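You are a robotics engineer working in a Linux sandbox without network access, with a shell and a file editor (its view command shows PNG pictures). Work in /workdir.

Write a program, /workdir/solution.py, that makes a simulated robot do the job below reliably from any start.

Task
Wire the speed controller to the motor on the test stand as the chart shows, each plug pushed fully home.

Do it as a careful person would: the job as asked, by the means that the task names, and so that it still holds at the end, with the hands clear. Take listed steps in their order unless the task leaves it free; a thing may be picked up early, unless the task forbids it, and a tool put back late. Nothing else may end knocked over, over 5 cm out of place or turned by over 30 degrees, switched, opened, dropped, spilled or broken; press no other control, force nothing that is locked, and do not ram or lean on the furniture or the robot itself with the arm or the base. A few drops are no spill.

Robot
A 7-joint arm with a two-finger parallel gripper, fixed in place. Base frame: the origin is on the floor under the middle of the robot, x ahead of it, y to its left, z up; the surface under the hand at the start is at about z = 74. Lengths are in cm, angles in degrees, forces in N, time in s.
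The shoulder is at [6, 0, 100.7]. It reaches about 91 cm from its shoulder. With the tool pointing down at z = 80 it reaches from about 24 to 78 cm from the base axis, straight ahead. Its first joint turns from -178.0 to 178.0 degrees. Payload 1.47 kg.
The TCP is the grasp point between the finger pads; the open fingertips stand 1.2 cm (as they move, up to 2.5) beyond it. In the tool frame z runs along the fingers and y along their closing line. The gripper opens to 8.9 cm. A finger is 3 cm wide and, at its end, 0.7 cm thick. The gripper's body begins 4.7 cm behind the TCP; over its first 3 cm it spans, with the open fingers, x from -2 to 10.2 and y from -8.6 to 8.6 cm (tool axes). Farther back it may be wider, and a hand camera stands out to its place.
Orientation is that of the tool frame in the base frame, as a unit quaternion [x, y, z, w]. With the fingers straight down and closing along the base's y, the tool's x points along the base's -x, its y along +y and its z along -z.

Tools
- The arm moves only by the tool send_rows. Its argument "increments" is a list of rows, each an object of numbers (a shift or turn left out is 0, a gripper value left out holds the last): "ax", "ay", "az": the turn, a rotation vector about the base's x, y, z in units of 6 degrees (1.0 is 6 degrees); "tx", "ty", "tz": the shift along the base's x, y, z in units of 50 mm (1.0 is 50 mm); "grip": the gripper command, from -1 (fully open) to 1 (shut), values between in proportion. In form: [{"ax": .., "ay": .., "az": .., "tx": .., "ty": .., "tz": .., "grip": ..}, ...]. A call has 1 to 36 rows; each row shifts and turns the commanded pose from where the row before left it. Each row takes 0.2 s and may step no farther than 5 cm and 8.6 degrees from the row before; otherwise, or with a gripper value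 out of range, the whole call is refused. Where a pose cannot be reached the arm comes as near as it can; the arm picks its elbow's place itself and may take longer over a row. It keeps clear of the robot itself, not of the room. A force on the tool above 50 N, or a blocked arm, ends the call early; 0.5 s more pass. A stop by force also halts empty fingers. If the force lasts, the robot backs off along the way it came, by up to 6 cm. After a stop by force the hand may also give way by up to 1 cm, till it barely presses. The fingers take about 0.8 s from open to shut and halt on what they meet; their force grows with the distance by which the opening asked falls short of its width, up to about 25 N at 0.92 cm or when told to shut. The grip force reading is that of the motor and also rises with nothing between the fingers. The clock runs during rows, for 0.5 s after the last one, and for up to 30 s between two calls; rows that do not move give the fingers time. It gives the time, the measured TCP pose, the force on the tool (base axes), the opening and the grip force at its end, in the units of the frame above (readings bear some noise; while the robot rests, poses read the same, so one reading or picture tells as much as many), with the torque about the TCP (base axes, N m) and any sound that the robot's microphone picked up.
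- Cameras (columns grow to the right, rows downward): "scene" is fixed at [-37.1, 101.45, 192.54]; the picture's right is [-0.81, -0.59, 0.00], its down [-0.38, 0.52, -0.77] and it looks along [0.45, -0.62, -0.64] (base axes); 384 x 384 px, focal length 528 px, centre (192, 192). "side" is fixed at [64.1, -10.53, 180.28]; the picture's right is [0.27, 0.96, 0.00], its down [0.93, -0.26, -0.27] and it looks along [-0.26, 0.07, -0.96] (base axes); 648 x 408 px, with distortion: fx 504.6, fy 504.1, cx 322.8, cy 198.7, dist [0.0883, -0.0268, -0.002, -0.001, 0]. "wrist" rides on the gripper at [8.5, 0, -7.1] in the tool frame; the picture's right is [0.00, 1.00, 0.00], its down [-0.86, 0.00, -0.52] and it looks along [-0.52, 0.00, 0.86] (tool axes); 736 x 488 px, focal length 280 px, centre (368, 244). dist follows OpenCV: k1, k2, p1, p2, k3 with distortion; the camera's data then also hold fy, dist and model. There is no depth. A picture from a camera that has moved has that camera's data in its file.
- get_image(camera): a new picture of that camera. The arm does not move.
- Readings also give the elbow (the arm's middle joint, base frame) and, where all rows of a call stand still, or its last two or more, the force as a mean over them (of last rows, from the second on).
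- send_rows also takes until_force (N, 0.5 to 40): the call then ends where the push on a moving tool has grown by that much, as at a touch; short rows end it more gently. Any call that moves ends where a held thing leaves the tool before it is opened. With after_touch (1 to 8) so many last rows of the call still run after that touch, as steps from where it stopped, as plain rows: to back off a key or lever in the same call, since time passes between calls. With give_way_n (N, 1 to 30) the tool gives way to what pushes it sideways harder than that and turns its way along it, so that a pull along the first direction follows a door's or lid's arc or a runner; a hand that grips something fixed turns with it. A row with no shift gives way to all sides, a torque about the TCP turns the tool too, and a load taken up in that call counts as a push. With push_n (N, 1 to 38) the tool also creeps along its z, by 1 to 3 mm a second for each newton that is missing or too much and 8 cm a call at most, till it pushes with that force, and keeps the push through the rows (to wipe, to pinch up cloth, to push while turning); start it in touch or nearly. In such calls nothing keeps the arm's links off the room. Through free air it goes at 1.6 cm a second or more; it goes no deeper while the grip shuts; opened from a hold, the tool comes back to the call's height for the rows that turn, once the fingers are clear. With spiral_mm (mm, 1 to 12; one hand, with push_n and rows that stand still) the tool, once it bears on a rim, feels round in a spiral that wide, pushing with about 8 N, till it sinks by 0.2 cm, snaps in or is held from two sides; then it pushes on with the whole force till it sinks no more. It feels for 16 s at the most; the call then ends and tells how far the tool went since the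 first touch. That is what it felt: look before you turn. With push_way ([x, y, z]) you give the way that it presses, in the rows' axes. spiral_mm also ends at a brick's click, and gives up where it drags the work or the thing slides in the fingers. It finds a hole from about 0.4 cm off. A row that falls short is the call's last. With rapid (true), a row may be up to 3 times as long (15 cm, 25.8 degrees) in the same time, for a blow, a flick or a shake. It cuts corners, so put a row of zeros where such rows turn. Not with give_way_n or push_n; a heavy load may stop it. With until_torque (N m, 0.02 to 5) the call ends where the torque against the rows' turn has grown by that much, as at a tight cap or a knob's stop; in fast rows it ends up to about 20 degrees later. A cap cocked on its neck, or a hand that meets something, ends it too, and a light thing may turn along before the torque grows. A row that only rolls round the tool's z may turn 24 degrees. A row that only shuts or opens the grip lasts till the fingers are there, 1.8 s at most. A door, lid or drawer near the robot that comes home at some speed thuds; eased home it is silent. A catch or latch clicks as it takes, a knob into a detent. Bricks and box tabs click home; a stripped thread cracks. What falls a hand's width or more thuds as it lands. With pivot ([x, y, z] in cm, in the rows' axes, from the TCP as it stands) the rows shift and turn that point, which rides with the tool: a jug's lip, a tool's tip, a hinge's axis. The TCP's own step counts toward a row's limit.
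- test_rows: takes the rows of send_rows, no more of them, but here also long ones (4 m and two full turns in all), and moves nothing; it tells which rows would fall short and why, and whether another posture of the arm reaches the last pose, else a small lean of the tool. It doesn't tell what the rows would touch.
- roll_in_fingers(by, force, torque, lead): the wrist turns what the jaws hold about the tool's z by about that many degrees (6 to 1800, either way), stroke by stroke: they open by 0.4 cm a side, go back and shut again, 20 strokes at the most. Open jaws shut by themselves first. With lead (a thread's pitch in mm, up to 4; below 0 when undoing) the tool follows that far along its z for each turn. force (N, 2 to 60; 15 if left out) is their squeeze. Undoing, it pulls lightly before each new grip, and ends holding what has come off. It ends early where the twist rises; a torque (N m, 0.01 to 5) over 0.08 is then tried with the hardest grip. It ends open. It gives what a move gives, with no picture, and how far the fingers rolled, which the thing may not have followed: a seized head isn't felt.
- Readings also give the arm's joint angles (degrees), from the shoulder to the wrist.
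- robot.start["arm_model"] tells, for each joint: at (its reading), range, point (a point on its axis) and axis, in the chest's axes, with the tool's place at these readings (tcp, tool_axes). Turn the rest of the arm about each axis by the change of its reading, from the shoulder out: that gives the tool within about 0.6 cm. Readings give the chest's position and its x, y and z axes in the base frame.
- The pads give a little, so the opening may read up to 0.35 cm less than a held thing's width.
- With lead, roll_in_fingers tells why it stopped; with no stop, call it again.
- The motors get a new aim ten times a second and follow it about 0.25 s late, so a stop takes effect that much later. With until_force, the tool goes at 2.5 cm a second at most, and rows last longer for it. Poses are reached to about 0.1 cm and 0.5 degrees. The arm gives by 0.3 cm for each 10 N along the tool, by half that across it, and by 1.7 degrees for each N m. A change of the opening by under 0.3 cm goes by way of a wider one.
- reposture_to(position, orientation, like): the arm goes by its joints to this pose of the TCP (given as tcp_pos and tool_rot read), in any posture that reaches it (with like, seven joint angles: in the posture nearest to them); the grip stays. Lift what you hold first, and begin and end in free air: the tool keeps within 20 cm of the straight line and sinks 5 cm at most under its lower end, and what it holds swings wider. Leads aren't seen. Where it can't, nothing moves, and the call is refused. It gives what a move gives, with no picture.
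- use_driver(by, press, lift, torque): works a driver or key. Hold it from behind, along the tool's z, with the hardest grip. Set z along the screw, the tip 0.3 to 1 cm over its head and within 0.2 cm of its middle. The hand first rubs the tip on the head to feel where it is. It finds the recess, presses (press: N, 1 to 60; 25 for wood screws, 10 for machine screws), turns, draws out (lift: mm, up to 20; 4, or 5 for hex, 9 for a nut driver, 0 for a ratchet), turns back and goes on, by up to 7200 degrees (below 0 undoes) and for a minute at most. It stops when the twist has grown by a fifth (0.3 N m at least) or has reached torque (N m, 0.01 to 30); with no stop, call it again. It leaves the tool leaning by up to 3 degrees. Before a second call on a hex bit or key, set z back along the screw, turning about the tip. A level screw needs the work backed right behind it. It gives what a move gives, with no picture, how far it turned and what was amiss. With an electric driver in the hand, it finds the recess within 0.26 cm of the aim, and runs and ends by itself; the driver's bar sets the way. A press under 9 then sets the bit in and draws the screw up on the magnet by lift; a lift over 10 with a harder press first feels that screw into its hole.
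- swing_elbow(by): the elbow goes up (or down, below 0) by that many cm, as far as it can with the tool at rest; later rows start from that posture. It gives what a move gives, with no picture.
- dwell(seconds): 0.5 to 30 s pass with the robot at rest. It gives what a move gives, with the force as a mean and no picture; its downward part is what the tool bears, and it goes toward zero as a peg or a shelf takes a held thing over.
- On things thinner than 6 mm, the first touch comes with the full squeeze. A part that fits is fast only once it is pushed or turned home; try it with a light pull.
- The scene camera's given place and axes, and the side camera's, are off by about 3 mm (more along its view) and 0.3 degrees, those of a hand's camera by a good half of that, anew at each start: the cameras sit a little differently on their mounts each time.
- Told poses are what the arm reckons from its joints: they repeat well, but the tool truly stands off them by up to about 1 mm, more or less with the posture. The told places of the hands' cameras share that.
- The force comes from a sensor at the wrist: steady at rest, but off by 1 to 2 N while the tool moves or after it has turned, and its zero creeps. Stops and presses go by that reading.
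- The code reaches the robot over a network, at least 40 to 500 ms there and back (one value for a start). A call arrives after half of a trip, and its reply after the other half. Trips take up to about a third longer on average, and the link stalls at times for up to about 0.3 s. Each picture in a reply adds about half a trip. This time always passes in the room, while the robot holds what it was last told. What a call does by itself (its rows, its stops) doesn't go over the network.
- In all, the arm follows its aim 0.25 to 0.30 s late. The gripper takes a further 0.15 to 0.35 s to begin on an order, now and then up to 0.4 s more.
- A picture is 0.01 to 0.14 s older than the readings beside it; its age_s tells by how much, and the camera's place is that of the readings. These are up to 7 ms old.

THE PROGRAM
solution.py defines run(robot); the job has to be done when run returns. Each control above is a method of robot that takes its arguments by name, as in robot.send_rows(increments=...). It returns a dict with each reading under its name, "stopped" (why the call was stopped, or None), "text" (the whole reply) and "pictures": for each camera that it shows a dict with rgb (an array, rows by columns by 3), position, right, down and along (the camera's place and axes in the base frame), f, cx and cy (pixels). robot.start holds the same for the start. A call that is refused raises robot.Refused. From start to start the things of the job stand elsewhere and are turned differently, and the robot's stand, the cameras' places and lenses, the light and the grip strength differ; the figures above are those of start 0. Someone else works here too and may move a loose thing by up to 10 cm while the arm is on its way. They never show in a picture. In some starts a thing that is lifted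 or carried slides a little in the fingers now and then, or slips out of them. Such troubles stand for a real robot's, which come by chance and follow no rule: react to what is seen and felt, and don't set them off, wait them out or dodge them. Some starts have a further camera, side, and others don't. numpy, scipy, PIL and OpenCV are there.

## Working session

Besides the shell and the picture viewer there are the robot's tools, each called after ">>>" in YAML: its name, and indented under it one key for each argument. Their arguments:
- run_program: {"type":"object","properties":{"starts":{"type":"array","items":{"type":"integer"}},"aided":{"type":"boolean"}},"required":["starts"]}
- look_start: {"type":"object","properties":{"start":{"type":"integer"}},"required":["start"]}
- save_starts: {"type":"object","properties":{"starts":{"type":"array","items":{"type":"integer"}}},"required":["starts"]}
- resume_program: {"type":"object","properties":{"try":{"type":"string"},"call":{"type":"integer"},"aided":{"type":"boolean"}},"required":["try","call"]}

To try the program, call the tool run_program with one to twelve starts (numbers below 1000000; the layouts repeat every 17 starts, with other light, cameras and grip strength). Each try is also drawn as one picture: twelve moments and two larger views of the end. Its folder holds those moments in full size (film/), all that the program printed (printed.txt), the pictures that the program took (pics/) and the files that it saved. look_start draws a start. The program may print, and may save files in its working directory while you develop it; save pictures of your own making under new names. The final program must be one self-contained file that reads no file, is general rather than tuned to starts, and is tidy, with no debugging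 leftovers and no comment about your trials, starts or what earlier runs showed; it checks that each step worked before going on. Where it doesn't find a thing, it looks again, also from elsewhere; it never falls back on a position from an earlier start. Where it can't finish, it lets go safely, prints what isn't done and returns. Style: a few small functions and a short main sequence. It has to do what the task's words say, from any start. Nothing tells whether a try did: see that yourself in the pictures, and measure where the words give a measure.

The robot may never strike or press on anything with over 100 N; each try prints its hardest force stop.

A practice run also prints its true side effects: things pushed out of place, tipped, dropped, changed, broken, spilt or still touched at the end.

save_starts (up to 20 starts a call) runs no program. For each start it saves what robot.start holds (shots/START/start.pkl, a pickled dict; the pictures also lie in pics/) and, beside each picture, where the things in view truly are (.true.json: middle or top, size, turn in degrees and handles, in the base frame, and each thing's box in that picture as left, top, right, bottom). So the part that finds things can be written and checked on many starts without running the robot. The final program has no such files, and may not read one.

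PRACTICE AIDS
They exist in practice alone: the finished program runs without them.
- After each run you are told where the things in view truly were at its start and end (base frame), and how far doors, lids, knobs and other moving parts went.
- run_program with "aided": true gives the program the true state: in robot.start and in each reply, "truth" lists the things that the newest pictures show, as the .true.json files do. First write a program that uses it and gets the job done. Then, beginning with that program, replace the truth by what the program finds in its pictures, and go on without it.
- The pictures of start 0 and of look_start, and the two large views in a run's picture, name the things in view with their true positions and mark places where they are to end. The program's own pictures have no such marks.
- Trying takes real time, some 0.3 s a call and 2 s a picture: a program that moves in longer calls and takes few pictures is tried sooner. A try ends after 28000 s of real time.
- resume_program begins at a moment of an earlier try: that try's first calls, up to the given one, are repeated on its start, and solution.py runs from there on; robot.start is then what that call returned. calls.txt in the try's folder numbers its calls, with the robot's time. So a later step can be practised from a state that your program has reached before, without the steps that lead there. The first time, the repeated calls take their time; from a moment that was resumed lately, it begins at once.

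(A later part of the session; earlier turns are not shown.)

View /workdir/v/a.png

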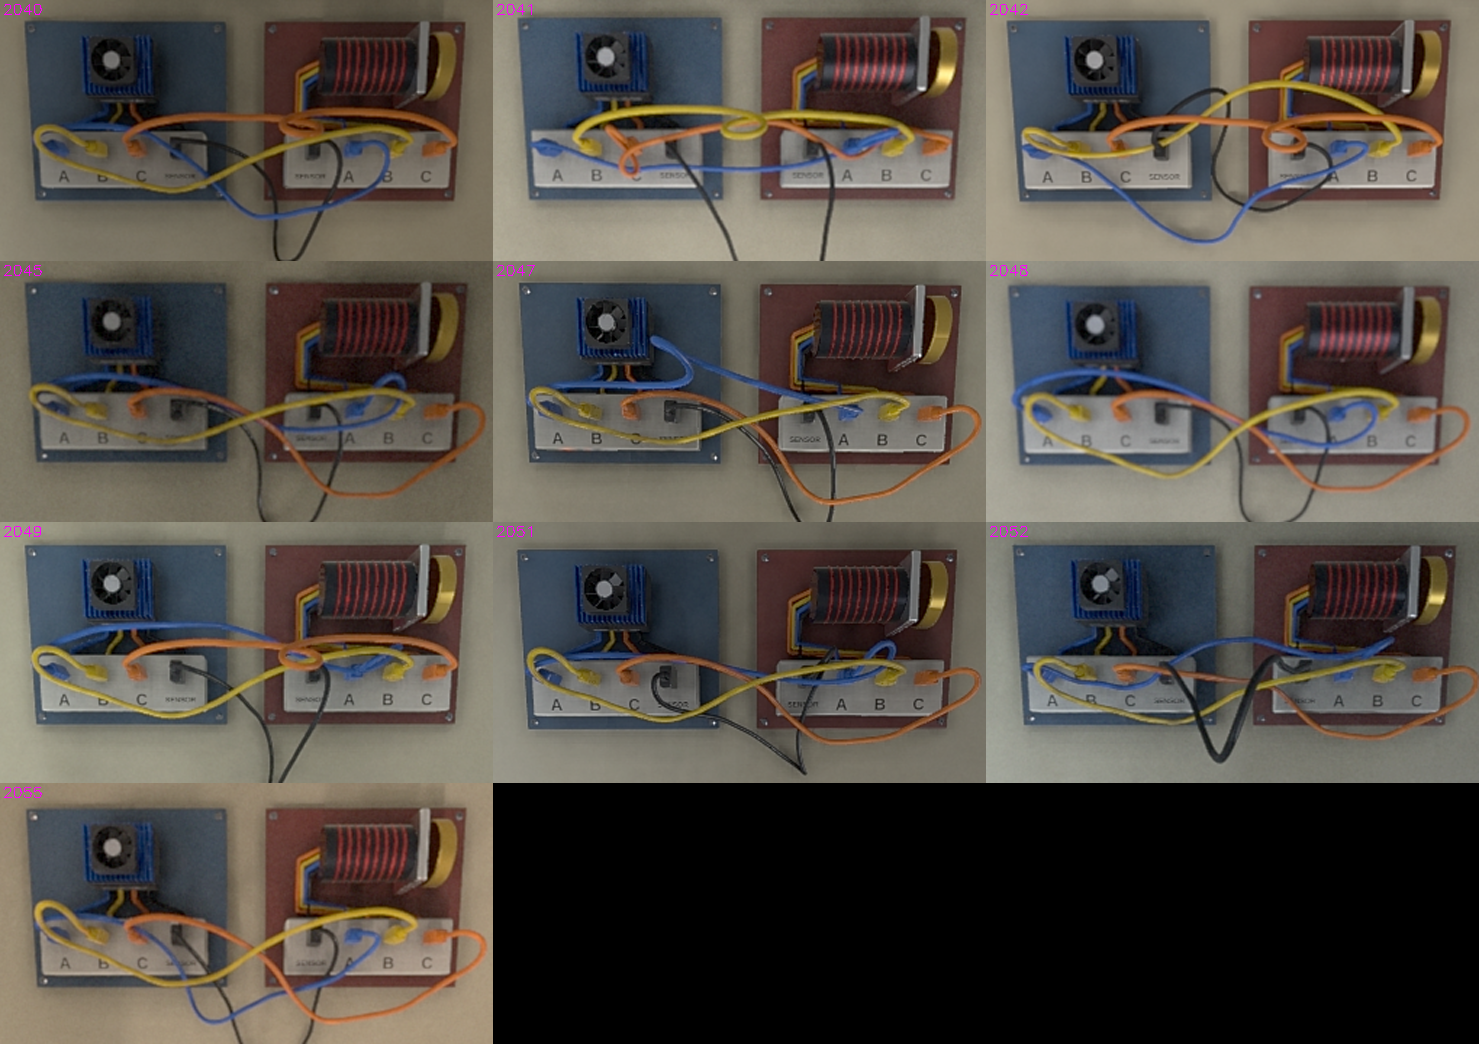

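View /workdir/v/b.png

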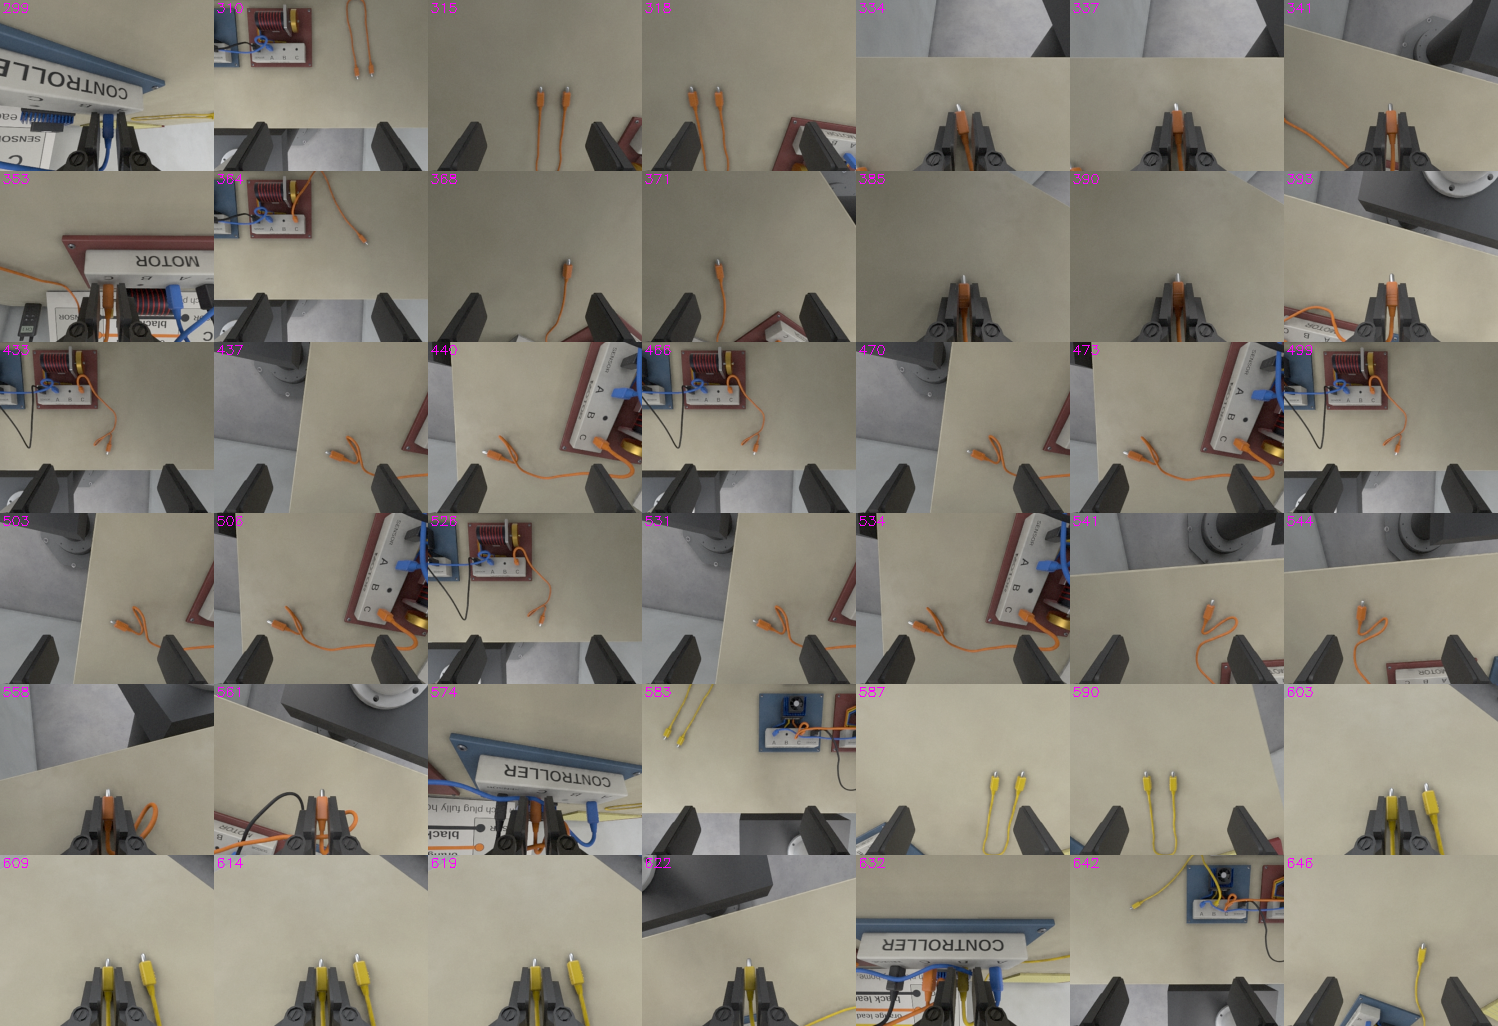

